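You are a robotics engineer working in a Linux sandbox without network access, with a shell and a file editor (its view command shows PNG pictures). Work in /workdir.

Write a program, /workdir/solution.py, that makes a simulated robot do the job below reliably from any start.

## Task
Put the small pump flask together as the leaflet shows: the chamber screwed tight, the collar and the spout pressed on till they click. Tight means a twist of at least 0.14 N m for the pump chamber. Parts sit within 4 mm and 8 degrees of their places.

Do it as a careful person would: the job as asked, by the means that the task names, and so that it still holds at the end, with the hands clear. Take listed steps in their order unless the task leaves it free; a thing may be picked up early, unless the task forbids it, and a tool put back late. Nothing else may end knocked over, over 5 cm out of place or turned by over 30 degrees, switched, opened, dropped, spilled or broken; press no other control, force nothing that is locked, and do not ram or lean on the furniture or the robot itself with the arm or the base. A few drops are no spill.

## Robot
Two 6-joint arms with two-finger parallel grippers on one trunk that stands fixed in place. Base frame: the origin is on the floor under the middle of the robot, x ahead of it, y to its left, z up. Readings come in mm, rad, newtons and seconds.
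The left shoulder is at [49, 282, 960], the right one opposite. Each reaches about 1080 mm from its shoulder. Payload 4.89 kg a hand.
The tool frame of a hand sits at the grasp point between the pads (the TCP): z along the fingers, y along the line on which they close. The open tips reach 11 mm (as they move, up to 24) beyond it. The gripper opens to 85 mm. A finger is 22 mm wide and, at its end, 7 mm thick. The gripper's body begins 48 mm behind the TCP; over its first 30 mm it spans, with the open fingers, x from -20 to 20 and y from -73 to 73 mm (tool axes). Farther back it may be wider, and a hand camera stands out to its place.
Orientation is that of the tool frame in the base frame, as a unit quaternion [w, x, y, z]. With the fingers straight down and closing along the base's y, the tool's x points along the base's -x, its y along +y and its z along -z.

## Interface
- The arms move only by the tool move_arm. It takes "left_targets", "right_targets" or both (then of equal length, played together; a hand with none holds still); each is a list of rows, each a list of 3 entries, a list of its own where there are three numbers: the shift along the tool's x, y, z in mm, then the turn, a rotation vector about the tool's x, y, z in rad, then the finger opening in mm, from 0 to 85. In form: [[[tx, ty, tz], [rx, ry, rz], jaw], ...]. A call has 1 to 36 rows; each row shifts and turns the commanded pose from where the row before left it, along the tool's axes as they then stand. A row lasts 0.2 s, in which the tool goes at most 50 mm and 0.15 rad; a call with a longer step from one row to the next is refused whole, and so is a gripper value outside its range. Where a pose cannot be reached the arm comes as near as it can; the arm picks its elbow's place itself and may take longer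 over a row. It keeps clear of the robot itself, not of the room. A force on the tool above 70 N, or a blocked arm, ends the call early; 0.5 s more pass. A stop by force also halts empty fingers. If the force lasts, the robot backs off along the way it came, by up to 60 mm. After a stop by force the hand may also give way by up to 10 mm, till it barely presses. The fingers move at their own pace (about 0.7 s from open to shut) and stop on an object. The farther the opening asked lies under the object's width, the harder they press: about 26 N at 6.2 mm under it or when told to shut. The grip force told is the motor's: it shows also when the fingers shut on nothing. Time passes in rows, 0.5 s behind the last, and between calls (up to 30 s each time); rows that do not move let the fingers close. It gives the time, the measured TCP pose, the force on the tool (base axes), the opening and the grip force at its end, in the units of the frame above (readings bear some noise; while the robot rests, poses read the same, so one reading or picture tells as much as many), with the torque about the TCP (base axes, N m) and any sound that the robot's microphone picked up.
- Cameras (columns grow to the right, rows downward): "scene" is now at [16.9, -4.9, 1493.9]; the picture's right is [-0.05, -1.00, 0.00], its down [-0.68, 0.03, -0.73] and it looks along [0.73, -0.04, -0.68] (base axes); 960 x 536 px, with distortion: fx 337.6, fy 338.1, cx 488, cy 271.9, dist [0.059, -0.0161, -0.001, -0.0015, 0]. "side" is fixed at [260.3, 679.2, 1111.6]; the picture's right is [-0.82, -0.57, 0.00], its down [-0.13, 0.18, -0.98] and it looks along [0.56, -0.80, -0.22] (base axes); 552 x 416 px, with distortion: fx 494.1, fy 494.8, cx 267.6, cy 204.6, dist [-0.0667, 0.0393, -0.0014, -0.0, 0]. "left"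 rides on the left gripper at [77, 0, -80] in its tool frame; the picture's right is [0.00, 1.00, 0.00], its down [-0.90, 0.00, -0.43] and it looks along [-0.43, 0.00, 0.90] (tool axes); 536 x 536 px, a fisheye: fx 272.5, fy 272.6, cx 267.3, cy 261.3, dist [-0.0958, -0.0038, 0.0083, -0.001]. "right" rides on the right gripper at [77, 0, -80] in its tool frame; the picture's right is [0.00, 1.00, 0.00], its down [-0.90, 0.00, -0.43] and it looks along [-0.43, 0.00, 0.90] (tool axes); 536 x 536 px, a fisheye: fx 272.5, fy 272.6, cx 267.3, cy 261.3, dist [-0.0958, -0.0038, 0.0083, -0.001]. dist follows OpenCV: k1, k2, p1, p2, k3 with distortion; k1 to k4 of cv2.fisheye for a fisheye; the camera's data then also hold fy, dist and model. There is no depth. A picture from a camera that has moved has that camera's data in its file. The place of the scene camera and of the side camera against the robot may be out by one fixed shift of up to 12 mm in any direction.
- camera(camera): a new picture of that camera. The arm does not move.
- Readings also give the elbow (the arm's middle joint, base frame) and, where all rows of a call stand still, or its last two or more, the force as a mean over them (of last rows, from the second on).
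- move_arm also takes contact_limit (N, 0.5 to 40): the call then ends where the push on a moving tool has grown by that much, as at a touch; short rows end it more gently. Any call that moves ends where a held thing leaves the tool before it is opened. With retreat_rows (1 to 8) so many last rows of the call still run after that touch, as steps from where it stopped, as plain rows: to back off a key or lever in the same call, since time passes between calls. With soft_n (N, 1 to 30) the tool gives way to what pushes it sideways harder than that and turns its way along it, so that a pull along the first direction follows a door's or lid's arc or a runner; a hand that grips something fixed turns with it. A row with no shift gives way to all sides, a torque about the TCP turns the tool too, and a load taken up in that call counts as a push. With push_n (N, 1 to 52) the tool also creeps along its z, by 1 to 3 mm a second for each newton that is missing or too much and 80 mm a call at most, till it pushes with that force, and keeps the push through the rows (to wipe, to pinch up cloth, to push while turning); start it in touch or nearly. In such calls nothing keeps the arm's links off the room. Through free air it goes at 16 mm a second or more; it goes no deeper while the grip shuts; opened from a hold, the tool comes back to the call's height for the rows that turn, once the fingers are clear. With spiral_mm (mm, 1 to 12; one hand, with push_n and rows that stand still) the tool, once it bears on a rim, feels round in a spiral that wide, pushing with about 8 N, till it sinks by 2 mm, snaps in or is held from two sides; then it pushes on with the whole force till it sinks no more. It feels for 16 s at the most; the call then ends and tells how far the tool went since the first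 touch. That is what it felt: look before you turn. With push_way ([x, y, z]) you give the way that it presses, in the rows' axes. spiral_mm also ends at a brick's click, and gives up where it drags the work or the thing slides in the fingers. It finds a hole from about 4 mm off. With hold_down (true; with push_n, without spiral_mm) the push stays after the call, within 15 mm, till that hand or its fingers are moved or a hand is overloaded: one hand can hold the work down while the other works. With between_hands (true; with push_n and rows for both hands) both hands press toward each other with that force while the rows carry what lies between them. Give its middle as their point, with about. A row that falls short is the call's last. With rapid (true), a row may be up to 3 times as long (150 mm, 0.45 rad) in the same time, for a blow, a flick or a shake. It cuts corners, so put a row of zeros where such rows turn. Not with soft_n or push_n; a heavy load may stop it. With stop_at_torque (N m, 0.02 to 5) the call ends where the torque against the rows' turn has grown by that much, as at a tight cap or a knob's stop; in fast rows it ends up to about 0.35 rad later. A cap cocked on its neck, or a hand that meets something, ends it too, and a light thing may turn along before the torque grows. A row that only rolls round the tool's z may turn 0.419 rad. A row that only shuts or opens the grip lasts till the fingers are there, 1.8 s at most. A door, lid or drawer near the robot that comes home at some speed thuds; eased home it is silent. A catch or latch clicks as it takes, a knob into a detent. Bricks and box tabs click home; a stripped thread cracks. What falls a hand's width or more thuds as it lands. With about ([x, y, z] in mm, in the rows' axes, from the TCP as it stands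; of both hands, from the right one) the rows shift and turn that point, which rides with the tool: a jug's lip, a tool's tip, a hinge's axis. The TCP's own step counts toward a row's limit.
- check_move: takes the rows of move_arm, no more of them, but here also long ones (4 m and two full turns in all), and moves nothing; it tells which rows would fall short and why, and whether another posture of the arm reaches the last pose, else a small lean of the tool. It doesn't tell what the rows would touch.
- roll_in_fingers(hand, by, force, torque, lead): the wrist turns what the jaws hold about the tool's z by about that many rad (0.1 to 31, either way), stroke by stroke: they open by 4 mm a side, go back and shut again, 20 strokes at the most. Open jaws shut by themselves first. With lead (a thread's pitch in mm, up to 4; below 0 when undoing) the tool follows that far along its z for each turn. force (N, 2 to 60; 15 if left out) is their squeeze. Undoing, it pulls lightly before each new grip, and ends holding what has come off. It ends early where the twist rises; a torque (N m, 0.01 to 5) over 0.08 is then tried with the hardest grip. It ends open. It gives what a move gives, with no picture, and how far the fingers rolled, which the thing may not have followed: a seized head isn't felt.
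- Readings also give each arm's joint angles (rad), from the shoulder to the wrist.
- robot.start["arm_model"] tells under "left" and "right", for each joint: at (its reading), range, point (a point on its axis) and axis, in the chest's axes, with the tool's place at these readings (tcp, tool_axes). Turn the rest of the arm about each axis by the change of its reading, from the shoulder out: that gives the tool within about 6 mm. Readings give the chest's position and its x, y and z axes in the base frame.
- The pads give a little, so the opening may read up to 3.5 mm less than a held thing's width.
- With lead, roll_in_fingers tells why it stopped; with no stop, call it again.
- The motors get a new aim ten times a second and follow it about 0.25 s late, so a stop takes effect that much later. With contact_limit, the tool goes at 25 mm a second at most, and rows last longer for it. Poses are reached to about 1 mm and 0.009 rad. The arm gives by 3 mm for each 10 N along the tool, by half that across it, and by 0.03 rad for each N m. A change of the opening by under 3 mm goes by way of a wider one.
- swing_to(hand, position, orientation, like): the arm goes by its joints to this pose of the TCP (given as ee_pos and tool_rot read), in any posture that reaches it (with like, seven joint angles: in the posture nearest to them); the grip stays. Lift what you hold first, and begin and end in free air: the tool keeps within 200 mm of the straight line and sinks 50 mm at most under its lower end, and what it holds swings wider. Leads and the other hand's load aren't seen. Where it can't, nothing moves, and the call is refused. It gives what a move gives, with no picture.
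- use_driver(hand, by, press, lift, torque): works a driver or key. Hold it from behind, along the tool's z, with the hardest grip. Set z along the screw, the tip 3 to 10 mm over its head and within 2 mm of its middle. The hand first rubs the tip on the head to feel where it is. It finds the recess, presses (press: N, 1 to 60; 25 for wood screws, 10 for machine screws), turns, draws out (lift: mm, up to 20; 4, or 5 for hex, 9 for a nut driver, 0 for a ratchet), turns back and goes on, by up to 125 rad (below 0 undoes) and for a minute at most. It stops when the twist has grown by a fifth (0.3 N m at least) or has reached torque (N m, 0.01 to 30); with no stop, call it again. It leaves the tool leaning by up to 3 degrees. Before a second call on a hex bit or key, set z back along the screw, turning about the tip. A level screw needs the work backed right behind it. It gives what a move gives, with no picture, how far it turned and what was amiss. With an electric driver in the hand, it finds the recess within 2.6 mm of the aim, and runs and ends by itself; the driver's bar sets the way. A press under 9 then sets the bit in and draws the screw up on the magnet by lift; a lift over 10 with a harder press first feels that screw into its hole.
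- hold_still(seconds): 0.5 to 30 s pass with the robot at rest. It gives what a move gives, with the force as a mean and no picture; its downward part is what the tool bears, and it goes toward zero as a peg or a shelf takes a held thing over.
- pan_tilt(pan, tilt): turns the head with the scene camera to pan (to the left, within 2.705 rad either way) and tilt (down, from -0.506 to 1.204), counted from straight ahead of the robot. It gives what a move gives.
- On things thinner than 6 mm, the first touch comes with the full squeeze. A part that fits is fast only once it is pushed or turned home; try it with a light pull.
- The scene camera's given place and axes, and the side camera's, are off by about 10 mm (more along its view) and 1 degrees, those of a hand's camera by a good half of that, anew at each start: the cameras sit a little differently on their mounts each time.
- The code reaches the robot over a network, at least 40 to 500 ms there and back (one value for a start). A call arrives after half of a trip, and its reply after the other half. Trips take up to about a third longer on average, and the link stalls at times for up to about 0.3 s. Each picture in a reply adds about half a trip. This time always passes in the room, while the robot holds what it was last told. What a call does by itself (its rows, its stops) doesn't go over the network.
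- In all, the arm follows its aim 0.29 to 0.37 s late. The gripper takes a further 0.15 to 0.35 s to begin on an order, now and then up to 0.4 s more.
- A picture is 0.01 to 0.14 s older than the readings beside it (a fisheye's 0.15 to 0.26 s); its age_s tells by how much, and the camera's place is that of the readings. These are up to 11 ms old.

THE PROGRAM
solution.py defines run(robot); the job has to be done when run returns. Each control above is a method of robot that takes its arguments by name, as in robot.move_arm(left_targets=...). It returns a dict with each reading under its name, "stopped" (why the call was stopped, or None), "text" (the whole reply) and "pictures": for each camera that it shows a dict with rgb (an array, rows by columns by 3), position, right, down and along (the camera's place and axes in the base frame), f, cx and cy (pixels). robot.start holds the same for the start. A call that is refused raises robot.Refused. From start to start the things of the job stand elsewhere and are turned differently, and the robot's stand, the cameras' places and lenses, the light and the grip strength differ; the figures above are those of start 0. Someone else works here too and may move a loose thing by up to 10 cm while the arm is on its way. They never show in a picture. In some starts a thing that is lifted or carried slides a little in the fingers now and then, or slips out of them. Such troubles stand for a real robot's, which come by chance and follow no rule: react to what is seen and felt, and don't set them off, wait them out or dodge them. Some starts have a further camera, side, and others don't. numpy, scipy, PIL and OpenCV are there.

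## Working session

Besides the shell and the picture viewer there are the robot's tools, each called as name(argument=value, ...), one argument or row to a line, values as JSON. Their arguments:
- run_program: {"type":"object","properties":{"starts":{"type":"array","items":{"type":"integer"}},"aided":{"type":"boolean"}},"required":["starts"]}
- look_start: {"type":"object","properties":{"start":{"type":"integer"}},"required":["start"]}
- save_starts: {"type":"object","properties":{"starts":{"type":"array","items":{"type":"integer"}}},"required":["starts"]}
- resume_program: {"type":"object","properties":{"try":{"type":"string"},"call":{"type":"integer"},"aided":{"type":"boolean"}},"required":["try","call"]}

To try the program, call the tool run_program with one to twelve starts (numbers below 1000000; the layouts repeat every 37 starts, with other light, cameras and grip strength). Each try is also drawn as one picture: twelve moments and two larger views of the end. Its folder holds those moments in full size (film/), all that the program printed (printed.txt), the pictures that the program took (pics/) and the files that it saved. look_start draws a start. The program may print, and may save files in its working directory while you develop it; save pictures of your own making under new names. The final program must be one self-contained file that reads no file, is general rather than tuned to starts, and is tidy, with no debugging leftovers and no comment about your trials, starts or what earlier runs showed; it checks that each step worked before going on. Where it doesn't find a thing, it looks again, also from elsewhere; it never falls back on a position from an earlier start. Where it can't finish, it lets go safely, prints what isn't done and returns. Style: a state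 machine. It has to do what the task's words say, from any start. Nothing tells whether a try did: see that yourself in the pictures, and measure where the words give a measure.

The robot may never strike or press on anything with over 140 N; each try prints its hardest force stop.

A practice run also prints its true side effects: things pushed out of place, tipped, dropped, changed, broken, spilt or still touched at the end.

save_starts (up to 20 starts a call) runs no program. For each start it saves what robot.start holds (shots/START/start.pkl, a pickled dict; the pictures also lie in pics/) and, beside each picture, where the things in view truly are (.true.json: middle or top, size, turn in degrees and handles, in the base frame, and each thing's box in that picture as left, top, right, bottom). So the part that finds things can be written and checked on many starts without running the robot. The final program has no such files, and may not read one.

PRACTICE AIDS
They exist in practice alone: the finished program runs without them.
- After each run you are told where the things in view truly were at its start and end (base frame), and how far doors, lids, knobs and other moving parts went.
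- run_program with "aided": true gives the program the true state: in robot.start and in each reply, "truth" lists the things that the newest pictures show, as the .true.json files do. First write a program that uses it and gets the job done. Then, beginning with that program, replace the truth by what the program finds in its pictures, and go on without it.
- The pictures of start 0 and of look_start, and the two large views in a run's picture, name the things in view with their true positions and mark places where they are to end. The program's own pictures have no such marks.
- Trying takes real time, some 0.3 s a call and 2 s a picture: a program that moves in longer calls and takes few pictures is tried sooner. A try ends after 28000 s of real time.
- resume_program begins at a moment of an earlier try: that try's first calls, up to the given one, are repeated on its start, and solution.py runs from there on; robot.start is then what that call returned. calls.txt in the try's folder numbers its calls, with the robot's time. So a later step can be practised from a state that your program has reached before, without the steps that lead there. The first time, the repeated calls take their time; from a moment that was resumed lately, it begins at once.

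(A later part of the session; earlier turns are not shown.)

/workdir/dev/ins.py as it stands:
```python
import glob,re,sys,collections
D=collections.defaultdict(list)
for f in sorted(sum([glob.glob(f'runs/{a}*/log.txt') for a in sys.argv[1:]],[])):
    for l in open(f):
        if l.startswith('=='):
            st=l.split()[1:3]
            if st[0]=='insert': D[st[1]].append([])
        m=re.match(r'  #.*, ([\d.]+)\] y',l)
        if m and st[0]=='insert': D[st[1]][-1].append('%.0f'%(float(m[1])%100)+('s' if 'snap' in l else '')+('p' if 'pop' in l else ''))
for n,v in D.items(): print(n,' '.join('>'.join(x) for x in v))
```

run_program(
  starts=[130,148,149,150,151,152,153,154,155,156,157,158],
  aided=true,
)

```text
start 130: the program ran to its end; ended at 866 s after 367 calls; force stops 0; side effects: none; picture: runs/029_start130/film.png
truly, at the start (base frame, mm): small pump flask middle [872.0, -5.0, 817.0], turned -84.0 degrees; neck gasket middle [755.0, 74.0, 747.0], turned -95.0 degrees; short siphon middle [856.0, 257.0, 827.0], turned -124.0 degrees; air valve middle [700.0, 201.0, 756.0], turned -113.0 degrees; pump spring middle [721.0, -144.0, 757.0], turned -62.0 degrees; pump bellows middle [825.0, -182.0, 760.0], turned -74.0 degrees; red plunger middle [743.0, -233.0, 752.0], turned -61.0 degrees; pump chamber middle [853.0, 131.0, 764.0], turned -56.0 degrees; top collar middle [953.0, -212.0, 751.0], turned -121.0 degrees; flask spout middle [703.0, -5.0, 751.0], turned 172.0 degrees; wooden valve holder middle [700.0, 201.0, 748.0], turned -113.0 degrees; wooden siphon holder middle [856.0, 257.0, 770.0], turned -124.0 degrees; new seal middle [780.0, 440.0, 744.0], turned 180.0 degrees; black thumb nut middle [745.0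, 530.0, 747.0], turned 180.0 degrees; brass ring nut middle [920.0, 380.0, 746.0], turned 180.0 degrees
truly, at the end (base frame, mm): small pump flask middle [873.0, -8.0, 817.0], turned -95.0 degrees; neck gasket middle [875.0, 11.0, 891.0], turned -107.0 degrees; short siphon middle [874.0, 11.0, 843.0], turned -146.0 degrees; air valve middle [875.0, 11.0, 916.0], turned -120.0 degrees; pump spring middle [874.0, 11.0, 924.0], turned -57.0 degrees; pump bellows middle [875.0, 10.0, 926.0], turned -89.0 degrees; red plunger middle [875.0, 10.0, 954.0], turned -48.0 degrees; pump chamber middle [874.0, 10.0, 907.0], turned 126.0 degrees; top collar middle [874.0, 10.0, 943.0], turned -107.0 degrees; flask spout middle [811.0, 16.0, 891.0], turned -94.0 degrees; wooden valve holder middle [700.0, 202.0, 748.0], turned -113.0 degrees; new seal middle [780.0, 440.0, 744.0], turned 180.0 degrees; black thumb nut middle [745.0, 530.0, 747.0], turned 180.0 degrees; wooden siphon holder middle [856.0, 257.0, 770.0], turned -124.0 degrees
The flask is together.

start 148: the program ran to its end; ended at 807 s after 318 calls; force stops 0; side effects: none; picture: runs/029_start148/film.png
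truly, at the start (base frame, mm): small pump flask middle [844.0, -4.0, 817.0], turned -101.0 degrees; neck gasket middle [710.0, 123.0, 747.0], turned -116.0 degrees; short siphon middle [855.0, 241.0, 827.0], turned -97.0 degrees; air valve middle [774.0, 205.0, 756.0], turned -95.0 degrees; pump spring middle [679.0, -138.0, 757.0], turned -105.0 degrees; pump bellows middle [796.0, -146.0, 760.0], turned -105.0 degrees; red plunger middle [719.0, -222.0, 752.0], turned -112.0 degrees; pump chamber middle [866.0, 147.0, 764.0], turned -83.0 degrees; top collar middle [906.0, -231.0, 751.0], turned -118.0 degrees; flask spout middle [716.0, -47.0, 751.0], turned -168.0 degrees; wooden valve holder middle [774.0, 205.0, 748.0], turned -95.0 degrees
truly, at the end (base frame, mm): small pump flask middle [843.0, -4.0, 817.0], turned -103.0 degrees; neck gasket middle [846.0, 14.0, 891.0], turned -118.0 degrees; short siphon middle [846.0, 14.0, 843.0], turned -113.0 degrees; air valve middle [846.0, 13.0, 916.0], turned -104.0 degrees; pump spring middle [847.0, 13.0, 924.0], turned -101.0 degrees; pump bellows middle [847.0, 14.0, 926.0], turned -96.0 degrees; red plunger middle [847.0, 14.0, 954.0], turned -99.0 degrees; pump chamber middle [847.0, 14.0, 907.0], turned 102.0 degrees; top collar middle [847.0, 14.0, 943.0], turned -101.0 degrees; flask spout middle [785.0, 28.0, 891.0], turned -104.0 degrees; new seal middle [780.0, 440.0, 744.0], turned 180.0 degrees; wooden valve holder middle [774.0, 205.0, 748.0], turned -95.0 degrees; black thumb nut middle [745.0, 530.0, 747.0], turned 180.0 degrees; wooden siphon holder middle [855.0, 241.0, 770.0], turned -97.0 degrees
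The flask is together.

start 149: the program ran to its end; ended at 693 s after 334 calls; force stops 0; side effects: none; picture: runs/029_start149/film.png
truly, at the start (base frame, mm): small pump flask middle [873.0, -5.0, 817.0], turned -99.0 degrees; neck gasket middle [745.0, 95.0, 747.0], turned -123.0 degrees; short siphon middle [867.0, 223.0, 827.0], turned -84.0 degrees; air valve middle [693.0, 185.0, 756.0], turned -84.0 degrees; pump spring middle [712.0, -88.0, 757.0], turned -61.0 degrees; pump bellows middle [807.0, -150.0, 760.0], turned -89.0 degrees; red plunger middle [736.0, -224.0, 752.0], turned -88.0 degrees; pump chamber middle [832.0, 137.0, 764.0], turned -93.0 degrees; top collar middle [897.0, -198.0, 751.0], turned -54.0 degrees; flask spout middle [703.0, 9.0, 751.0], turned -151.0 degrees; wooden valve holder middle [693.0, 185.0, 748.0], turned -84.0 degrees
truly, at the end (base frame, mm): small pump flask middle [874.0, -9.0, 817.0], turned -115.0 degrees; neck gasket middle [882.0, 7.0, 891.0], turned -143.0 degrees; short siphon middle [882.0, 8.0, 843.0], turned -113.0 degrees; air valve middle [882.0, 8.0, 916.0], turned -90.0 degrees; pump spring middle [882.0, 7.0, 924.0], turned -60.0 degrees; pump bellows middle [882.0, 8.0, 926.0], turned -82.0 degrees; red plunger middle [882.0, 8.0, 954.0], turned -77.0 degrees; pump chamber middle [882.0, 8.0, 907.0], turned 112.0 degrees; top collar middle [882.0, 8.0, 943.0], turned -42.0 degrees; flask spout middle [824.0, 34.0, 891.0], turned -114.0 degrees; wooden valve holder middle [692.0, 185.0, 748.0], turned -84.0 degrees; new seal middle [780.0, 440.0, 744.0], turned 180.0 degrees; black thumb nut middle [745.0, 530.0, 747.0], turned 180.0 degrees; wooden siphon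 holder middle [867.0, 223.0, 770.0], turned -84.0 degrees
The flask is together.

start 150: the program ran to its end; ended at 822 s after 353 calls; force stops 0; side effects: none; picture: runs/029_start150/film.png
truly, at the start (base frame, mm): small pump flask middle [819.0, -9.0, 817.0], turned -79.0 degrees; neck gasket middle [707.0, 100.0, 747.0], turned -98.0 degrees; short siphon middle [840.0, 269.0, 827.0], turned -88.0 degrees; air valve middle [743.0, 235.0, 756.0], turned -87.0 degrees; pump spring middle [818.0, -229.0, 757.0], turned -72.0 degrees; pump bellows middle [836.0, -156.0, 760.0], turned -100.0 degrees; red plunger middle [729.0, -225.0, 752.0], turned -75.0 degrees; pump chamber middle [851.0, 166.0, 764.0], turned -124.0 degrees; top collar middle [948.0, -175.0, 751.0], turned -94.0 degrees; flask spout middle [707.0, 23.0, 751.0], turned -159.0 degrees; wooden valve holder middle [743.0, 235.0, 748.0], turned -87.0 degrees
truly, at the end (base frame, mm): small pump flask middle [815.0, -6.0, 817.0], turned -83.0 degrees; neck gasket middle [814.0, 13.0, 891.0], turned 49.0 degrees; short siphon middle [814.0, 13.0, 843.0], turned -104.0 degrees; air valve middle [813.0, 12.0, 916.0], turned -101.0 degrees; pump spring middle [814.0, 12.0, 924.0], turned -56.0 degrees; pump bellows middle [813.0, 13.0, 926.0], turned -90.0 degrees; red plunger middle [813.0, 13.0, 954.0], turned -61.0 degrees; pump chamber middle [813.0, 13.0, 907.0], turned 45.0 degrees; top collar middle [813.0, 13.0, 943.0], turned -95.0 degrees; flask spout middle [750.0, 5.0, 891.0], turned -84.0 degrees; wooden valve holder middle [743.0, 235.0, 748.0], turned -87.0 degrees; new seal middle [780.0, 440.0, 744.0], turned 180.0 degrees; wooden siphon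 holder middle [840.0, 269.0, 770.0], turned -88.0 degrees; black thumb nut middle [745.0, 530.0, 747.0], turned 180.0 degrees; brass ring nut middle [920.0, 380.0, 746.0], turned 180.0 degrees
The flask is together.

start 151: the program ran to its end; ended at 677 s after 316 calls; force stops 0; side effects: none; picture: runs/029_start151/film.png
truly, at the start (base frame, mm): small pump flask middle [815.0, -12.0, 817.0], turned -97.0 degrees; neck gasket middle [764.0, 109.0, 747.0], turned -89.0 degrees; short siphon middle [875.0, 263.0, 827.0], turned -65.0 degrees; air valve middle [749.0, 207.0, 756.0], turned -106.0 degrees; pump spring middle [695.0, -94.0, 757.0], turned -60.0 degrees; pump bellows middle [854.0, -132.0, 760.0], turned -93.0 degrees; red plunger middle [700.0, -227.0, 752.0], turned -92.0 degrees; pump chamber middle [904.0, 154.0, 764.0], turned -76.0 degrees; top collar middle [875.0, -208.0, 751.0], turned -92.0 degrees; flask spout middle [698.0, 5.0, 751.0], turned -153.0 degrees; wooden valve holder middle [749.0, 207.0, 748.0], turned -106.0 degrees
truly, at the end (base frame, mm): small pump flask middle [816.0, -14.0, 817.0], turned -104.0 degrees; neck gasket middle [821.0, 4.0, 891.0], turned -101.0 degrees; short siphon middle [821.0, 4.0, 843.0], turned -90.0 degrees; air valve middle [822.0, 4.0, 916.0], turned -117.0 degrees; pump spring middle [822.0, 5.0, 924.0], turned -57.0 degrees; pump bellows middle [821.0, 4.0, 926.0], turned -129.0 degrees; red plunger middle [821.0, 4.0, 954.0], turned -79.0 degrees; pump chamber middle [821.0, 4.0, 907.0], turned 87.0 degrees; top collar middle [821.0, 4.0, 943.0], turned -78.0 degrees; flask spout middle [759.0, 20.0, 891.0], turned -103.0 degrees; wooden valve holder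 middle [749.0, 207.0, 748.0], turned -106.0 degrees; new seal middle [780.0, 440.0, 744.0], turned 180.0 degrees; black thumb nut middle [745.0, 530.0, 747.0], turned 180.0 degrees; wooden siphon holder middle [875.0, 263.0, 770.0], turned -65.0 degrees
The flask is together.

start 152: the program ran to its end; ended at 659 s after 313 calls; force stops 0; side effects: none; picture: runs/029_start152/film.png
truly, at the start (base frame, mm): small pump flask middle [869.0, -2.0, 817.0], turned -88.0 degrees; neck gasket middle [743.0, 55.0, 747.0], turned -75.0 degrees; short siphon middle [840.0, 227.0, 827.0], turned -82.0 degrees; air valve middle [728.0, 245.0, 756.0], turned -100.0 degrees; pump spring middle [743.0, -126.0, 757.0], turned -60.0 degrees; pump bellows middle [811.0, -139.0, 760.0], turned -81.0 degrees; red plunger middle [705.0, -206.0, 752.0], turned -125.0 degrees; pump chamber middle [871.0, 129.0, 764.0], turned -112.0 degrees; top collar middle [920.0, -200.0, 751.0], turned -108.0 degrees; flask spout middle [695.0, -25.0, 751.0], turned -172.0 degrees; wooden valve holder middle [728.0, 245.0, 748.0], turned -100.0 degrees; wooden siphon holder middle [840.0, 227.0, 770.0], turned -82.0 degrees; new seal middle [780.0, 440.0, 744.0], turned 180.0 degrees
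truly, at the end (base frame, mm): small pump flask middle [868.0, -4.0, 817.0], turned -91.0 degrees; neck gasket middle [869.0, 14.0, 891.0], turned -73.0 degrees; short siphon middle [868.0, 14.0, 843.0], turned -97.0 degrees; air valve middle [868.0, 14.0, 916.0], turned -111.0 degrees; pump spring middle [869.0, 14.0, 924.0], turned -54.0 degrees; pump bellows middle [869.0, 14.0, 926.0], turned -72.0 degrees; red plunger middle [868.0, 14.0, 954.0], turned -114.0 degrees; pump chamber middle [869.0, 14.0, 907.0], turned 90.0 degrees; top collar middle [869.0, 14.0, 943.0], turned -94.0 degrees; flask spout middle [805.0, 17.0, 891.0], turned -95.0 degrees; wooden valve holder middle [728.0, 245.0, 748.0], turned -100.0 degrees; new seal middle [780.0, 440.0, 744.0], turned 180.0 degrees; black thumb nut middle [745.0, 530.0, 747.0], turned 180.0 degrees; wooden siphon holder middle [840.0, 227.0, 770.0], turned -82.0 degrees
The flask is together.

start 153: the program ran to its end; ended at 789 s after 360 calls; force stops 0; side effects: none; picture: runs/029_start153/film.png
truly, at the start (base frame, mm): small pump flask middle [813.0, -14.0, 817.0], turned -92.0 degrees; neck gasket middle [706.0, 122.0, 747.0], turned -76.0 degrees; short siphon middle [868.0, 229.0, 827.0], turned -122.0 degrees; air valve middle [708.0, 228.0, 756.0], turned -120.0 degrees; pump spring middle [710.0, -126.0, 757.0], turned -99.0 degrees; pump bellows middle [811.0, -168.0, 760.0], turned -59.0 degrees; red plunger middle [702.0, -211.0, 752.0], turned -79.0 degrees; pump chamber middle [866.0, 120.0, 764.0], turned -100.0 degrees; top collar middle [916.0, -196.0, 751.0], turned -81.0 degrees; flask spout middle [692.0, 34.0, 751.0], turned -174.0 degrees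; wooden valve holder middle [708.0, 228.0, 748.0], turned -120.0 degrees
truly, at the end (base frame, mm): small pump flask middle [804.0, -13.0, 817.0], turned -94.0 degrees; neck gasket middle [805.0, 5.0, 891.0], turned -76.0 degrees; short siphon middle [805.0, 6.0, 843.0], turned -136.0 degrees; air valve middle [806.0, 6.0, 916.0], turned -131.0 degrees; pump spring middle [804.0, 6.0, 924.0], turned -94.0 degrees; pump bellows middle [805.0, 6.0, 926.0], turned -48.0 degrees; red plunger middle [804.0, 6.0, 954.0], turned -69.0 degrees; pump chamber middle [805.0, 5.0, 907.0], turned 116.0 degrees; top collar middle [805.0, 5.0, 943.0], turned -67.0 degrees; flask spout middle [741.0, 8.0, 891.0], turned -90.0 degrees; wooden valve holder middle [708.0, 228.0, 748.0], turned -120.0 degrees; new seal middle [780.0, 440.0, 744.0], turned 180.0 degrees; black thumb nut middle [745.0, 530.0, 747.0], turned 180.0 degrees; wooden siphon holder middle [867.0, 229.0, 770.0], turned -122.0 degrees; brass ring nut middle [920.0, 380.0, 746.0], turned 180.0 degrees
The flask is together.

start 154: the program ran to its end; ended at 827 s after 342 calls; force stops 0; side effects: none; picture: runs/029_start154/film.png
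truly, at the start (base frame, mm): small pump flask middle [868.0, 3.0, 817.0], turned -85.0 degrees; neck gasket middle [744.0, 107.0, 747.0], turned -66.0 degrees; short siphon middle [878.0, 261.0, 827.0], turned -105.0 degrees; air valve middle [782.0, 201.0, 756.0], turned -111.0 degrees; pump spring middle [695.0, -157.0, 757.0], turned -80.0 degrees; pump bellows middle [809.0, -141.0, 760.0], turned -83.0 degrees; red plunger middle [736.0, -242.0, 752.0], turned -106.0 degrees; pump chamber middle [873.0, 163.0, 764.0], turned -110.0 degrees; top collar middle [907.0, -133.0, 751.0], turned -86.0 degrees; flask spout middle [717.0, -44.0, 751.0], turned -141.0 degrees; wooden valve holder middle [782.0, 201.0, 748.0], turned -111.0 degrees; wooden siphon holder middle [878.0, 261.0, 770.0], turned -105.0 degrees; new seal middle [780.0, 440.0, 744.0], turned 180.0 degrees
truly, at the end (base frame, mm): small pump flask middle [866.0, 2.0, 817.0], turned -88.0 degrees; neck gasket middle [866.0, 21.0, 891.0], turned -77.0 degrees; short siphon middle [866.0, 21.0, 843.0], turned -121.0 degrees; air valve middle [867.0, 21.0, 916.0], turned -122.0 degrees; pump spring middle [865.0, 21.0, 924.0], turned -75.0 degrees; pump bellows middle [866.0, 21.0, 926.0], turned -74.0 degrees; red plunger middle [866.0, 20.0, 954.0], turned -92.0 degrees; pump chamber middle [866.0, 21.0, 907.0], turned 59.0 degrees; top collar middle [866.0, 21.0, 943.0], turned -75.0 degrees; flask spout middle [802.0, 18.0, 891.0], turned -86.0 degrees; new seal middle [780.0, 440.0, 744.0], turned 180.0 degrees; wooden valve holder middle [782.0, 201.0, 748.0], turned -111.0 degrees; black thumb nut middle [745.0, 530.0, 747.0], turned 180.0 degrees; wooden siphon holder middle [878.0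, 261.0, 770.0], turned -105.0 degrees
The flask is together.

start 155: the program ran to its end; ended at 1885 s after 710 calls; force stops 0; side effects: pf collar on the floor; picture: runs/029_start155/film.png
truly, at the start (base frame, mm): small pump flask middle [899.0, -6.0, 817.0], turned -101.0 degrees; neck gasket middle [718.0, 8.0, 747.0], turned -108.0 degrees; short siphon middle [895.0, 232.0, 827.0], turned -102.0 degrees; air valve middle [712.0, 250.0, 756.0], turned -102.0 degrees; pump spring middle [729.0, -109.0, 757.0], turned -97.0 degrees; pump bellows middle [847.0, -149.0, 760.0], turned -73.0 degrees; red plunger middle [769.0, -209.0, 752.0], turned -71.0 degrees; pump chamber middle [899.0, 130.0, 764.0], turned -84.0 degrees; top collar middle [938.0, -197.0, 751.0], turned -85.0 degrees; flask spout middle [782.0, -12.0, 751.0], turned -168.0 degrees; wooden valve holder middle [712.0, 250.0, 748.0], turned -102.0 degrees; new seal middle [780.0, 440.0, 744.0], turned 180.0 degrees; wooden siphon holder middle [895.0, 232.0, 770.0], turned -102.0 degrees
truly, at the end (base frame, mm): small pump flask middle [900.0, -5.0, 817.0], turned -102.0 degrees; neck gasket middle [903.0, 12.0, 891.0], turned -105.0 degrees; short siphon middle [903.0, 13.0, 843.0], turned -115.0 degrees; air valve middle [903.0, 13.0, 916.0], turned -113.0 degrees; pump spring middle [904.0, 12.0, 924.0], turned 53.0 degrees; pump bellows middle [903.0, 13.0, 926.0], turned -65.0 degrees; red plunger middle [903.0, 12.0, 954.0], turned -61.0 degrees; pump chamber middle [904.0, 13.0, 907.0], turned 102.0 degrees; top collar middle [492.0, -162.0, 11.0], turned -129.0 degrees; flask spout middle [741.0, -47.0, 751.0], turned -91.0 degrees; wooden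 valve holder middle [712.0, 250.0, 748.0], turned -102.0 degrees; new seal middle [780.0, 440.0, 744.0], turned 180.0 degrees; black thumb nut middle [745.0, 530.0, 747.0], turned 180.0 degrees; wooden siphon holder middle [895.0, 232.0, 770.0], turned -102.0 degrees
Not fitted: collar, spout

start 156: the program ran to its end; ended at 634 s after 311 calls; force stops 0; side effects: none; picture: runs/029_start156/film.png
truly, at the start (base frame, mm): small pump flask middle [860.0, -1.0, 817.0], turned -79.0 degrees; neck gasket middle [707.0, 95.0, 747.0], turned -101.0 degrees; short siphon middle [886.0, 279.0, 827.0], turned -108.0 degrees; air valve middle [736.0, 220.0, 756.0], turned -76.0 degrees; pump spring middle [746.0, -52.0, 757.0], turned -90.0 degrees; pump bellows middle [826.0, -152.0, 760.0], turned -80.0 degrees; red plunger middle [736.0, -213.0, 752.0], turned -118.0 degrees; pump chamber middle [862.0, 142.0, 764.0], turned -116.0 degrees; top collar middle [923.0, -173.0, 751.0], turned -104.0 degrees; flask spout middle [694.0, -64.0, 751.0], turned 172.0 degrees; wooden valve holder middle [736.0, 220.0, 748.0], turned -76.0 degrees
truly, at the end (base frame, mm): small pump flask middle [859.0, -1.0, 817.0], turned -79.0 degrees; neck gasket middle [856.0, 16.0, 891.0], turned -104.0 degrees; short siphon middle [855.0, 16.0, 843.0], turned -128.0 degrees; air valve middle [855.0, 16.0, 916.0], turned -85.0 degrees; pump spring middle [856.0, 16.0, 924.0], turned -82.0 degrees; pump bellows middle [855.0, 16.0, 926.0], turned -71.0 degrees; red plunger middle [855.0, 17.0, 954.0], turned -107.0 degrees; pump chamber middle [856.0, 17.0, 907.0], turned 72.0 degrees; top collar middle [856.0, 17.0, 943.0], turned -92.0 degrees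; flask spout middle [793.0, 4.0, 891.0], turned -78.0 degrees; wooden valve holder middle [736.0, 220.0, 748.0], turned -76.0 degrees; new seal middle [780.0, 440.0, 744.0], turned 180.0 degrees; black thumb nut middle [745.0, 530.0, 747.0], turned -180.0 degrees; wooden siphon holder middle [886.0, 279.0, 770.0], turned -108.0 degrees; brass ring nut middle [920.0, 380.0, 746.0], turned 180.0 degrees
The flask is together.

start 157: the program ran to its end; ended at 698 s after 341 calls; force stops 0; side effects: none; picture: runs/029_start157/film.png
truly, at the start (base frame, mm): small pump flask middle [882.0, -6.0, 817.0], turned -94.0 degrees; neck gasket middle [725.0, 75.0, 747.0], turned -109.0 degrees; short siphon middle [832.0, 247.0, 827.0], turned -74.0 degrees; air valve middle [682.0, 199.0, 756.0], turned -88.0 degrees; pump spring middle [729.0, -106.0, 757.0], turned -107.0 degrees; pump bellows middle [788.0, -128.0, 760.0], turned -99.0 degrees; red plunger middle [749.0, -212.0, 752.0], turned -81.0 degrees; pump chamber middle [818.0, 130.0, 764.0], turned -95.0 degrees; top collar middle [918.0, -193.0, 751.0], turned -122.0 degrees; flask spout middle [717.0, -28.0, 751.0], turned -153.0 degrees; wooden valve holder middle [682.0, 199.0, 748.0], turned -88.0 degrees; wooden siphon holder middle [832.0, 247.0, 770.0], turned -74.0 degrees; new seal middle [780.0, 440.0, 744.0], turned 180.0 degrees; black thumb nut middle [745.0, 530.0, 747.0], turned 180.0 degrees
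truly, at the end (base frame, mm): small pump flask middle [881.0, -7.0, 817.0], turned -95.0 degrees; neck gasket middle [882.0, 11.0, 891.0], turned -107.0 degrees; short siphon middle [883.0, 11.0, 843.0], turned -89.0 degrees; air valve middle [883.0, 11.0, 916.0], turned -119.0 degrees; pump spring middle [883.0, 11.0, 924.0], turned -102.0 degrees; pump bellows middle [882.0, 11.0, 926.0], turned -93.0 degrees; red plunger middle [882.0, 11.0, 954.0], turned -70.0 degrees; pump chamber middle [882.0, 11.0, 907.0], turned 78.0 degrees; top collar middle [882.0, 11.0, 943.0], turned -114.0 degrees; flask spout middle [819.0, 17.0, 891.0], turned -97.0 degrees; wooden valve holder middle [682.0, 200.0, 748.0], turned -88.0 degrees; new seal middle [780.0, 440.0, 744.0], turned 180.0 degrees; wooden siphon holder middle [832.0, 247.0, 770.0], turned -74.0 degrees; black thumb nut middle [745.0, 530.0, 747.0], turned 180.0 degrees
The flask is together.

start 158: the program ran to its end; ended at 1157 s after 491 calls; force stops 0; side effects: none; picture: runs/029_start158/film.png
truly, at the start (base frame, mm): small pump flask middle [843.0, -8.0, 817.0], turned -87.0 degrees; neck gasket middle [723.0, 119.0, 747.0], turned -120.0 degrees; short siphon middle [834.0, 253.0, 827.0], turned -122.0 degrees; air valve middle [740.0, 208.0, 756.0], turned -124.0 degrees; pump spring middle [710.0, -151.0, 757.0], turned -91.0 degrees; pump bellows middle [793.0, -135.0, 760.0], turned -99.0 degrees; red plunger middle [769.0, -234.0, 752.0], turned -119.0 degrees; pump chamber middle [863.0, 129.0, 764.0], turned -106.0 degrees; top collar middle [860.0, -225.0, 751.0], turned -88.0 degrees; flask spout middle [716.0, -16.0, 751.0], turned -153.0 degrees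; wooden valve holder middle [740.0, 208.0, 748.0], turned -124.0 degrees
truly, at the end (base frame, mm): small pump flask middle [842.0, -6.0, 817.0], turned -90.0 degrees; neck gasket middle [842.0, 12.0, 891.0], turned -127.0 degrees; short siphon middle [841.0, 12.0, 843.0], turned -139.0 degrees; air valve middle [841.0, 13.0, 916.0], turned -133.0 degrees; pump spring middle [841.0, 12.0, 924.0], turned -83.0 degrees; pump bellows middle [842.0, 12.0, 926.0], turned -92.0 degrees; red plunger middle [842.0, 12.0, 954.0], turned -105.0 degrees; pump chamber middle [841.0, 13.0, 907.0], turned 94.0 degrees; top collar middle [1002.0, -137.0, 751.0], turned -106.0 degrees; flask spout middle [716.0, -16.0, 751.0], turned -153.0 degrees; wooden valve holder middle [740.0, 209.0, 748.0], turned -124.0 degrees; new seal middle [780.0, 440.0, 744.0], turned 180.0 degrees; wooden siphon holder middle [834.0, 253.0, 770.0], turned -122.0 degrees; black thumb nut middle [745.0, 530.0, 747.0], turned 180.0 degrees; brass ring nut middle [920.0, 380.0, 746.0], turned 180.0 degrees
Not fitted: collar, spout
```

```bash
cd /workdir; python dev/ins.py 029; grep NOTE runs/029_*/log.txt | grep -v together | cut -c10-150
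```

```text
gasket 15 15 16 23>23>23 15 20>20>15 16 16 15 16 15 21>20>16
siphon 37>37>29 37>37>28 29 29 35>30 30 36>33>29 29 29 29 29 41>40>32
chamber 38 44>44>38 38 38 37 36 37 38 39 38 38 42>37
valve 41 51>49>44 41 43 42 42 43 50>45>43 49>44 42 50>48>42 42
spring 53 52 52 52 62>62>52 52 51 52 52 53 51 52
bellows 55 56 56 55 56 56 56 56 56 55 56 56
plunger 76 75 77 76 76 75 75 75 77 76 76 76
collar 70>58s>57 72>59s>59 58s>57 59s>59 58s>58 58s>58 74>57s>57 59s>59 70>58s>57 58s>58
spout 12s>12 11s>10 11s>11 19>11s>10 20>11s>11 21>12s>12 20>19>18 9s>8 20>12s>11 12s>12 13>12s>12
start130/log.txt:NOTE siphon: it slipped out of the fingers
start130/log.txt:NOTE bellows: it slipped out of the fingers
start149/log.txt:NOTE [147] MOVED chamber [832.0, 137.0, 764.0] -93.0 -> [906.0, 117.0, 764.0] -92.0 0
start149/log.txt:NOTE chamber: the chamber is not where it was
start150/log.txt:NOTE gasket: it slipped out of the fingers
start150/log.txt:NOTE gasket: it lies farther off
start150/log.txt:NOTE [281] MOVED gasket [812.0, 12.0, 898.0] 51.0 -> [814.0, 11.0, 891.0] 50.0 0
start153/log.txt:NOTE plunger: it slipped out of the fingers
start153/log.txt:NOTE [729] MOVED flask [812.0, -12.0, 817.0] -94.0 -> [804.0, -13.0, 817.0] -94.0 1
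start153/log.txt:NOTE [729] MOVED plunger [814.0, 7.0, 954.0] -69.0 -> [807.0, 3.0, 955.0] -69.0 1
start153/log.txt:NOTE spout: it did not go in
start153/log.txt:NOTE spout: the flask has moved
start154/log.txt:NOTE gasket: the fingers did not get hold of it
start155/log.txt:NOTE siphon: it slipped out of the fingers
start155/log.txt:NOTE spring: it slipped out of the fingers
start155/log.txt:NOTE spring: it lies farther off
start155/log.txt:NOTE collar: it slipped out of the fingers
start155/log.txt:NOTE collar: it is not on the flask
start155/log.txt:NOTE collar: it does not lie where it was looked for
start155/log.txt:NOTE collar: it is not on the flask
start155/log.txt:NOTE collar: it does not lie where it was looked for
start155/log.txt:NOTE collar: it is not on the flask
start155/log.txt:NOTE collar: it does not lie where it was looked for
start155/log.txt:NOTE collar: it is not on the flask
start155/log.txt:NOTE collar: it does not lie where it was looked for
start155/log.txt:NOTE collar: it is not on the flask
start155/log.txt:NOTE collar: it does not lie where it was looked for
start155/log.txt:NOTE collar: it is not on the flask
start155/log.txt:NOTE collar: it does not lie where it was looked for
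start155/log.txt:NOTE collar: it is not on the flask
start155/log.txt:NOTE collar: it does not lie where it was looked for
start155/log.txt:NOTE collar: it is not on the flask
start155/log.txt:NOTE collar: it does not lie where it was looked for
start155/log.txt:NOTE collar: it is not on the flask
start155/log.txt:NOTE collar: it lies farther off
start155/log.txt:NOTE [1689] MOVED spout [782.0, -12.0, 751.0] -168.0 -> [725.0, -49.0, 751.0] -141.0 0
start155/log.txt:NOTE collar: it lies farther off
start155/log.txt:NOTE [1806] MOVED spout [725.0, -49.0, 751.0] -141.0 -> [741.0, -47.0, 751.0] -91.0 1
start155/log.txt:NOTE collar: the fingers did not get hold of it
start155/log.txt:NOTE collar: it does not lie where it was looked for
start155/log.txt:NOTE Not fitted: collar, spout
start157/log.txt:NOTE spring: the fingers did not get hold of it
start158/log.txt:NOTE collar: it slipped out of the fingers
start158/log.txt:NOTE collar: it is not on the flask
start158/log.txt:NOTE collar: it does not lie where it was looked for
start158/log.txt:NOTE collar: it is not on the flask
start158/log.txt:NOTE collar: it lies farther off
start158/log.txt:NOTE collar: it lies farther off
start158/log.txt:NOTE collar: it lies farther off
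start158/log.txt:NOTE collar: it lies farther off
start158/log.txt:NOTE collar: it lies farther off
start158/log.txt:NOTE collar: it lies farther off
start158/log.txt:NOTE collar: it does not lie where it was looked for
start158/log.txt:NOTE collar: it is not on the flask
start158/log.txt:NOTE collar: it does not lie where it was looked for
start158/log.txt:NOTE collar: it is not on the flask
start158/log.txt:NOTE collar: it lies farther off
start158/log.txt:NOTE collar: it lies farther off
start158/log.txt:NOTE collar: it lies farther off
start158/log.txt:NOTE Not fitted: collar, spout
```

```bash
cd /workdir && for r in 029_start155 029_start158 028_start121; do echo "#### $r"; awk '/== approach collar/{c++} c>=1' runs/$r/log.txt | awk '{print} /NOTE collar: it slipped/{exit}' | cut -c1-210; done
```

```text
#### 029_start155
== approach collar @349
   plan right [ 932.6 -199.   766.3] y14 p20 cost 41
  #351 [840] r 10r  [934.4, -198.9, 1023.8] y15 p20 F [ 0.1 -0.3  0.1] Tz 0.04 w 72.1  
  #352 pic 078_collar_approach
     seek collar 0.63 [ 937.9 -197.3  740. ] y0 
   -> flask err [-0.2  0.1  0. ] y0 collar err [-0.1 -0.3  0. ] cpu 0
== descend collar @352
  #353 [849] r 36r contact [933.9, -200.5, 849.0] y14 p20 F [ 0.3 -0.4  0.3] Tz 0.01 w 72.1  
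  #354 [851] r 7r contact [933.7, -199.6, 824.7] y14 p20 F [-0.1  0.1 -0.2] Tz 0.04 w 72.1  
  #355 pic 079_collar_descend
     seek collar 0.53 [ 937.8 -197.   740. ] y0 
   -> flask err [-0.2  0.1  0. ] y0 collar err [-0.2  0.   0. ] cpu 0
== grasp collar @355
  #356 [854] r 8r contact [932.7, -198.9, 796.0] y14 p20 F [0.2 0.1 0.1] Tz 0.05 w 72.1  
  #357 [857] r 12r contact [932.3, -197.8, 766.1] y14 p20 F [-0.5  0.  -0. ] Tz 0.0 w 72.1  
  #358 [859] r 3r  [932.3, -197.8, 766.2] y14 p20 F [-0.1  0.   0.2] Tz -0.02 w 57.1  
  #359 pic 080_collar_grasp
  #360 [862] r 7r  [932.1, -198.2, 780.8] y14 p20 F [ 0.2 -0.5 -0.2] Tz 0.01 w 57.1  
  #361 [864] r 5r  [931.8, -198.3, 825.8] y14 p20 F [0.1 0.1 0.4] Tz 0.01 w 57.1  
   -> flask err [-0.2  0.1  0. ] y0 collar err [ 0.9  0.5 -0.4] cpu 0
== carry collar @361
  #363 [867] r 11r  [931.2, -197.8, 1025.8] y14 p20 F [ 0.1 -0.2  0. ] Tz 0.02 w 57.1  
  #364 [870] r 10r  [905.1, -27.7, 1025.5] y25 p20 F [ 0.5  0.1 -0.8] Tz 0.02 w 0.0 the held thing left the tool; the comman {'heard': 'thud, thud'}
   -> flask err [-0.2  0.1  0. ] y0 cpu 0
NOTE collar: it slipped out of the fingers
#### 029_start158
== approach collar @260
   plan right [ 854.5 -226.3  766.3] y14 p20 cost 37
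  #262 [561] r 10r  [853.2, -226.7, 1023.2] y14 p20 F [ 0.2 -0.3  0.1] Tz 0.04 w 72.0  
  #263 pic 059_collar_approach
     seek collar 0.47 [ 859.5 -225.9  740. ] y0 
   -> flask err [-0.2  0.3  0. ] y-0 collar err [-0.5 -0.9  0. ] cpu 0
== descend collar @263
  #264 [569] r 36r contact [852.5, -227.1, 848.1] y13 p20 F [-0.1  0.1  0.2] Tz 0.02 w 72.0  
  #265 [571] r 7r contact [852.6, -226.5, 823.3] y13 p20 F [ 0.3  0.1 -0. ] Tz -0.01 w 72.0  
  #266 pic 060_collar_descend
     seek collar 0.44 [ 859.5 -225.1  740. ] y0 
   -> flask err [-0.2  0.3  0. ] y-0 collar err [-0.5 -0.1  0. ] cpu 0
== grasp collar @266
  #267 [574] r 8r contact [853.9, -225.6, 796.7] y14 p20 F [ 0.1 -0.1  0. ] Tz -0.01 w 72.0  
  #268 [577] r 13r contact [854.5, -227.3, 766.0] y14 p20 F [ 0.1 -0.1 -0.1] Tz -0.03 w 72.0  
  #269 [579] r 3r  [854.5, -227.4, 766.1] y14 p20 F [-0.   0.1 -0.1] Tz 0.0 w 56.7  
  #270 pic 061_collar_grasp
  #271 [582] r 7r  [853.6, -227.6, 780.3] y14 p20 F [-0.1  0.1 -0.1] Tz -0.02 w 56.7  
  #272 [584] r 5r  [853.5, -227.0, 825.8] y14 p20 F [ 0.   1.  -0.2] Tz -0.02 w 56.7  
   -> flask err [-0.2  0.3  0. ] y-0 collar err [ 0.   0.7 -0.3] cpu 0
== carry collar @272
  #274 [586] r 10r  [854.2, -227.6, 1028.1] y14 p20 F [-0.8 -0.4  0.1] Tz -0.01 w 56.7  
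  #275 [589] r 10r  [838.4, -24.2, 1025.4] y27 p20 F [-0.3 -0.6  0.2] Tz -0.03 w 0.1 the held thing left the tool; the comman {'heard': 'thud'}
   -> flask err [-0.2  0.3  0. ] y-0 cpu 0
NOTE collar: it slipped out of the fingers
#### 028_start121
== approach collar @257
   plan right [ 854.7 -226.5  766.3] y14 p20 cost 37
  #259 [616] r 10r  [856.0, -227.7, 1023.6] y14 p20 F [ 0.3 -0.2 -0.1] Tz 0.02 w 71.7  
  #260 pic 059_collar_approach
     seek collar 0.39 [ 859.5 -226.3  740. ] y-0 
   -> flask err [0.3 0.1 0. ] y0 collar err [-0.5 -1.3  0. ] cpu 0
== descend collar @260
  #261 [625] r 36r contact [853.9, -227.2, 847.6] y14 p20 F [-0.2 -0.1  0. ] Tz 0.03 w 71.7  
  #262 [628] r 7r contact [854.0, -227.3, 822.8] y14 p20 F [ 0.2 -0.3 -0.1] Tz 0.01 w 71.7  
  #263 pic 060_collar_descend
     seek collar 0.50 [ 859.8 -225.3  740. ] y0 
   -> flask err [0.3 0.1 0. ] y0 collar err [-0.2 -0.3  0. ] cpu 0
== grasp collar @263
  #264 [631] r 8r contact [854.1, -227.2, 796.6] y14 p20 F [ 0.1 -0.2 -0.3] Tz 0.01 w 71.7  
  #265 [635] r 13r contact [855.0, -226.6, 765.7] y13 p20 F [-0.1 -0.2 -0.2] Tz 0.01 w 71.7  
  #266 [637] r 3r  [855.0, -226.7, 765.8] y13 p20 F [ 0.1 -0.1  0. ] Tz 0.0 w 57.0  
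  #267 pic 061_collar_grasp
  #268 [640] r 7r  [855.4, -226.6, 780.8] y13 p20 F [ 0.  -0.2  0.1] Tz -0.01 w 57.0  
  #269 [642] r 5r  [854.9, -226.7, 826.8] y13 p20 F [-0.3  0.  -1.9] Tz 0.0 w 57.0  
   -> flask err [0.3 0.1 0. ] y0 collar err [0.7 1.  0. ] cpu 0
== carry collar @269
  #271 [647] r 10r  [853.7, -226.9, 1025.2] y14 p20 F [-0.3 -0.4  0.4] Tz 0.0 w 0.0 the held thing left the tool; the comman {'heard': 'thud, thud'}
   -> flask err [0.3 0.1 0. ] y0 cpu 0
NOTE collar: it slipped out of the fingers
```

```bash
cd /workdir && awk '/NOTE collar: it slipped/{c++} c>=1' runs/029_start158/log.txt | grep -v 'pic\|== recover' | head -80 | cut -c1-170
```

```text
NOTE collar: it slipped out of the fingers
  #276 [591] r 3r  [838.3, -24.5, 1025.4] y26 p20 F [ 0.1  0.1 -0. ] Tz 0.02 w 10.3  
  #277 [595] r 15r contact [838.1, -24.4, 1070.0] y26 p20 F [0.7 0.4 0.9] Tz 0.04 w 10.3  
== inspect collar @277
  #278 [597] r 4r  [840.8, 12.9, 1023.6] y29 p25 F [0.  0.3 0.1] Tz -0.01 w 84.8  
== check collar @278
     seek flask 0.43 [841.5  12.8 740. ] y180 
     seek collar 0.25 [841.3  12.9 932. ] y180 
     seek collar 0.25 [841.3  12.9 932. ] y180 
NOTE collar: it is not on the flask
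   -> flask err [-0.5  0.3  0. ] y-0 TRUE [ 160.  -149.5    0. ] 180 flask yaw -90.0 cpu 0
== survey collar @279
  #280 [600] r 11r  [740.9, -235.0, 1049.5] y-0 p0 F [-0.3 -0.8  0.3] Tz 0.06 w 84.8  
  #282 [604] r 11r  [809.9, -170.2, 1024.3] y-60 p5 F [ 0.2  0.1 -0. ] Tz 0.01 w 84.8  
  #284 [608] r 15r  [799.7, -144.3, 1023.5] y20 p20 F [ 0.1  0.4 -0.1] Tz 0.03 w 84.8  
  #286 [612] r 14r  [810.0, -106.7, 1024.2] y-270 p5 F [ 0.  -0.3 -0.1] Tz 0.02 w 84.8  
  #288 [616] r 15r  [598.9, -328.1, 1060.1] y-0 p10 F [-0.2 -0.6 -0.2] Tz 0.02 w 84.8  
  #289 [618] l 8r  [739.8, 235.5, 1050.0] y0 p0 F [ 0.3 -0.4  0.4] Tz 0.0 w 85.5  
  #291 [621] l 11r  [810.8, 168.9, 1025.2] y60 p5 F [-0.  -0.1  0.1] Tz 0.0 w 85.5  
  #293 [625] l 15r  [800.0, 145.0, 1022.7] y-20 p20 F [-0.1 -0.1 -0.3] Tz 0.02 w 85.5  
  #295 [629] l 14r  [808.5, 106.2, 1024.2] y-90 p4 F [-0.  -0.3 -0. ] Tz 0.01 w 85.5  
     seek flask 0.43 [841.1  12.4 740. ] y-179 
     seek flask 0.40 [841.1  12.4 740. ] y-179 
     seek spout 0.37 [725.7 -34.2 740. ] y118 
     seek collar 0.24 [1005.2 -137.2  740. ] y0 
     seek collar 0.23 [ 972.2 -146.2  769. ] y8 axis [1.  0.1 0. ]
     seek collar 0.25 [1001.5 -136.8  762.1] y180 axis [ 0. -0. -1.]
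   -> flask err [-0.9 -0.1  0. ] y1 spout err [0.4 0.1 0. ] y1 cpu 14
   mounts [-1.1 -0.  -2.1  0.2  0.2 -0.2] [ 8.2 -1.7 -5.9 -0.4  0.3  0.1]
== examine collar @296
  #297 [647] l 15r  [599.2, 328.8, 1058.5] y-0 p10 F [-0.5  0.3 -0.4] Tz 0.0 w 85.5  
   -> flask err [-0.9 -0.1  0. ] y1 TRUE [1002.0, -137.0, 751.0] tilt 180 cpu 0
NOTE collar: it does not lie where it was looked for
  #298 [651] r 15r contact [598.8, -328.2, 1106.1] y-0 p10 F [ 0.5 -0.1  0.2] Tz 0.01 w 84.8  
== inspect collar @298
  #299 [655] r 17r  [841.2, 10.6, 1025.0] y29 p25 F [0.2 0.5 0.1] Tz 0.01 w 84.8  
== check collar @299
     seek flask 0.39 [841.8  12.8 740. ] y-179 
     seek collar 0.26 [841.7  12.9 932. ] y-179 
     seek collar 0.24 [841.3  12.6 933. ] y-179 
NOTE collar: it is not on the flask
   -> flask err [-0.2  0.3  0. ] y1 TRUE [ 160.  -149.5    0. ] 180 flask yaw -90.0 cpu 0
== survey collar @300
  #301 [658] r 7r  [760.2, -59.7, 1023.7] y20 p0 F [-0.4 -0.6 -0.1] Tz -0.02 w 84.8  
  #303 [661] r 10r  [852.3, -229.3, 1023.6] y70 p10 F [ 0.7 -0.2  0.1] Tz -0.04 w 84.8  
  #305 [665] r 16r  [728.9, -170.1, 1025.1] y-30 p0 F [-0.4  0.3 -0.4] Tz 0.01 w 84.8  
  #307 [668] r 12r  [779.3, -259.4, 1023.4] y40 p10 F [0.  0.2 0.1] Tz -0.03 w 84.8  
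  #309 [671] r 9r  [601.0, -332.2, 1060.4] y0 p10 F [-0.8 -0.4 -0.2] Tz 0.02 w 84.8  
  #310 [674] l 13r  [761.4, 59.7, 1024.1] y-20 p0 F [ 0.1 -0.6  0.3] Tz -0.01 w 85.5  
  #312 [678] l 10r  [850.0, 231.2, 1023.1] y-70 p10 F [ 0.  -0.1  0.1] Tz 0.02 w 85.5  
  #314 [682] l 16r  [731.7, 168.4, 1024.6] y30 p0 F [0.  0.1 0.1] Tz 0.0 w 85.5  
  #316 [686] l 13r  [779.5, 261.5, 1023.5] y-40 p10 F [0.1 0.1 0. ] Tz 0.03 w 85.5  
     seek flask 0.44 [841.3  12.7 740. ] y-179 
     seek flask 0.42 [841.2  12.7 740. ] y-179 
     seek spout 0.35 [725.7 -34.5 740. ] y118 
     seek collar 0.06 [824.3 -48.7 740. ] y-0 
     seek collar 0.14 [892.  -29.7 769. ] y-76 axis [ 0.2 -1.   0. ]
     seek collar 0.06 [827.  -61.5 762.1] y-180 axis [ 0.  0. -1.]
   -> flask err [-0.7  0.2  0. ] y1 spout err [ 0.4 -0.2  0. ] y1 cpu 14
   mounts [-1.1 -0.  -2.1  0.2  0.2 -0.2] [ 8.2 -1.7 -5.9 -0.4  0.3  0.1]
== examine collar @317
  #318 [702] l 9r  [599.6, 328.9, 1060.1] y0 p10 F [-0.6  0.5 -0.3] Tz 0.0 w 85.5  
  #319 [706] r 16r  [898.9, -48.3, 1023.6] y-26 p20 F [0.2 0.5 0.3] Tz -0.01 w 84.8  
  #320 [710] r 17r contact [894.9, -49.8, 950.3] y-26 p20 F [-0.1  0.3 -0.1] Tz 0.01 w 84.8  
  #322 [712] r 4r  [894.7, -49.0, 1021.6] y-26 p20 F [ 0.1 -0.3 -0.2] Tz 0.02 w 84.8  
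  #323 [714] r 6r  [896.6, -49.4, 1026.3] y-6 p20 F [ 0.   0.4 -0.1] Tz -0.01 w 84.8  
  #324 [719] r 18r contact [898.0, -50.6, 948.4] y-6 p20 F [0.3 0.1 0.3] Tz 0.01 w 84.8  
  #326 [721] r 4r  [896.9, -49.8, 1024.4] y-6 p20 F [ 0.4  0.  -0.4] Tz 0.03 w 84.8  
  #327 [725] r 16r  [897.8, -50.1, 1026.1] y74 p20 F [0.  0.1 0.1] Tz -0.03 w 84.8  
  #328 [729] r 18r contact [895.6, -48.8, 949.4] y74 p20 F [ 0.  -0.1  0.1] Tz 0.01 w 84.8  
     seek collar 0.12 [909.5 -56.3 740. ] y0 
     seek collar 0.23 [785.4 -60.  769. ] y20 axis [0.9 0.3 0. ]
     seek collar 0.10 [917.8 -60.9 762.1] y180 axis [ 0. -0. -1.]
   -> flask err [-0.7  0.2  0. ] y1 TRUE [1002.0, -137.0, 751.0] tilt 180 cpu 2
NOTE collar: it lies farther off
  #330 [735] r 15r contact [896.1, -49.0, 993.2] y74 p20 F [-0.2  0.7 -0.1] Tz 0.0 w 84.8  
== examine collar @330
  #331 [736] r 2r  [896.3, -48.4, 1024.5] y74 p20 F [0.9 0.1 0.2] Tz 0.0 w 84.8  
  #332 [740] r 19r  [803.9, -53.6, 1023.7] y-24 p20 F [-0.2  0.   0.2] Tz -0.02 w 84.8  
  #333 [743] r 8r contact [805.0, -53.6, 995.2] y-24 p20 F [0.2 0.2 0.2] Tz -0.01 w 84.8  
```

```bash
cd /workdir && for r in 029_start154 029_start157 028_start125; do echo "#### $r"; grep -B4 -A4 'did not get hold' runs/$r/log.txt | cut -c1-200; done; echo; grep -B18 -A12 'spout: it did not go in' runs/029_start153/log.txt | cut -c1-230
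```

```text
#### 029_start154
  #24 [82] l 7r contact [739.4, 109.0, 798.1] y-25 p20 F [ 0.  -0.1 -0.2] Tz -0.01 w 62.4  
  #25 [85] l 12r contact [739.3, 109.1, 767.6] y-25 p20 F [0.5 0.  0.1] Tz 0.0 w 62.4  
  #26 [87] l 3r  [739.3, 109.1, 767.7] y-25 p20 F [ 0.  -0.1 -0.1] Tz 0.02 w 0.0  
   -> flask err [-0.4 -0.3  0. ] y-0 cpu 0
NOTE gasket: the fingers did not get hold of it
== recover gasket @26
  #27 [89] l 3r  [739.3, 109.1, 767.7] y-25 p20 F [ 0.   0.1 -0.3] Tz 0.0 w 10.0  
  #28 [93] l 15r contact [739.2, 108.7, 812.3] y-25 p20 F [ 0.1  0.2 -0.4] Tz 0.0 w 10.0  
== survey gasket @28
#### 029_start157
  #188 [396] r 8r contact [721.8, -111.5, 815.1] y25 p20 F [0.2 0.2 0. ] Tz 0.0 w 37.5  
  #189 [400] r 12r contact [723.8, -108.3, 785.7] y25 p20 F [-0.   0.2 -0.1] Tz 0.02 w 37.5  
  #190 [401] r 3r  [723.8, -108.3, 785.7] y25 p20 F [0.2 0.2 0.1] Tz -0.04 w 0.0  
   -> flask err [-0.6  0.   0. ] y-1 cpu 0
NOTE spring: the fingers did not get hold of it
== recover spring @190
  #191 [403] r 3r  [723.8, -108.3, 785.7] y25 p20 F [-0.1 -0.1  0.1] Tz -0.03 w 10.0  
  #192 [407] r 15r contact [723.1, -109.2, 830.6] y25 p20 F [0.  0.2 0. ] Tz 0.02 w 10.0  
== survey spring @192
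#### 028_start125
  #189 [419] r 7r contact [680.0, -154.3, 815.8] y23 p20 F [ 0.3 -0.  -0.5] Tz 0.02 w 38.5  
  #190 [422] r 13r contact [680.3, -151.6, 784.7] y23 p20 F [ 0.3 -0.1 -0.3] Tz 0.03 w 38.5  
  #191 [424] r 3r  [680.3, -151.7, 784.7] y23 p20 F [ 0.2 -0.1 -0.1] Tz 0.02 w 0.2  
   -> flask err [-0.5  0.3  0. ] y0 cpu 0
NOTE spring: the fingers did not get hold of it
== recover spring @191
  #192 [426] r 3r  [680.3, -151.7, 784.7] y23 p20 F [-0.2  0.   0. ] Tz -0.02 w 9.9  
  #193 [430] r 15r contact [678.9, -150.7, 829.2] y23 p20 F [-0.3  0.1 -0.3] Tz -0.01 w 9.9  
== survey spring @193

  #330 [715] l 19r  [750.7, -24.2, 1034.4] y-3 p40 F [0.2 0.1 0.1] Tz -0.02 w 21.0  
  #331 pic 074_spout_carry
     seek flask 0.42 [812.7   6.1 740. ] y176 
   -> flask err [-0.6 -0.3  0. ] y0 spout err [-4.5 -1.6  2.4] y-5 tilt 3 cpu 1
== aim spout @331
  #332 [717] l 4r  [736.1, 12.5, 1031.7] y-2 p49 F [-0.7  0.4  0.3] Tz 0.01 w 21.0  
  #333 [722] l 24r contact [737.5, 12.6, 925.3] y-2 p49 F [ 0.4 -0.1 -0.3] Tz 0.01 w 21.0  
  #334 [725] l 10r contact [751.2, 10.4, 925.9] y-2 p49 F [ 0.1  0.1 -0.3] Tz -0.01 w 21.0  
  #335 pic 075_spout_aim
     seek flask 0.45 [813.5   6.  740. ] y176 
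  #336 [728] l 6r contact [752.5, 11.8, 922.2] y-3 p49 F [-2.6 -0.1  0.7] Tz -0.03 w 21.0  
   -> flask err [ 0.2 -0.5  0. ] y0 spout err [-3.5 -1.7  9.7] y-5 tilt 10 cpu 0
== insert spout @336
  #337 [729] l 20r contact [752.5, 11.9, 919.8] y-3 p49 F [-0.3  0.   0.7] Tz 0.0 w 21.0 the force on the tool changed by as much 
NOTE [729] MOVED flask [812.0, -12.0, 817.0] -94.0 -> [804.0, -13.0, 817.0] -94.0 1
NOTE [729] MOVED plunger [814.0, 7.0, 954.0] -69.0 -> [807.0, 3.0, 955.0] -69.0 1
  #338 [746] l 3r push_n,push_wa,spiral_ [748.1, 7.9, 919.2] y0 p49 F [-3.8  0.8  8.3] Tz 0.09 w 21.0  {'the left tool went since the first touch': [-4.4, -3.8, -0.4]}
  #339 [748] l 3r push_n,push_wa [747.2, 8.1, 918.3] y0 p49 F [-6.   4.  10.6] Tz 0.11 w 21.0  
NOTE spout: it did not go in
== recover spout @339
  #340 [752] l 15r contact [749.1, 6.5, 957.2] y-0 p49 F [-1.   0.1 -0.8] Tz 0.0 w 21.0  
== carry spout @340
  #342 [753] l 4r  [750.4, 7.7, 1030.2] y-0 p49 F [-0.2 -0.4 -0.1] Tz 0.01 w 21.0  
  #343 [755] l 4r  [749.0, -25.5, 1032.6] y-3 p49 F [ 0.1  0.  -0.5] Tz 0.02 w 21.0  
  #344 pic 076_spout_carry
     seek flask 0.45 [804.6   5.2 740. ] y177 
   -> flask err [-0.7 -0.2  0. ] y1 spout err [-1.9 -1.9  1.1] y-4 tilt 2 cpu 1
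NOTE spout: the flask has moved
== recover spout @344
  #345 [759] l 15r contact [749.4, -25.7, 1078.7] y-3 p49 F [ 0.2 -0.2 -0.1] Tz 0.0 w 21.0  
== carry spout @345
```

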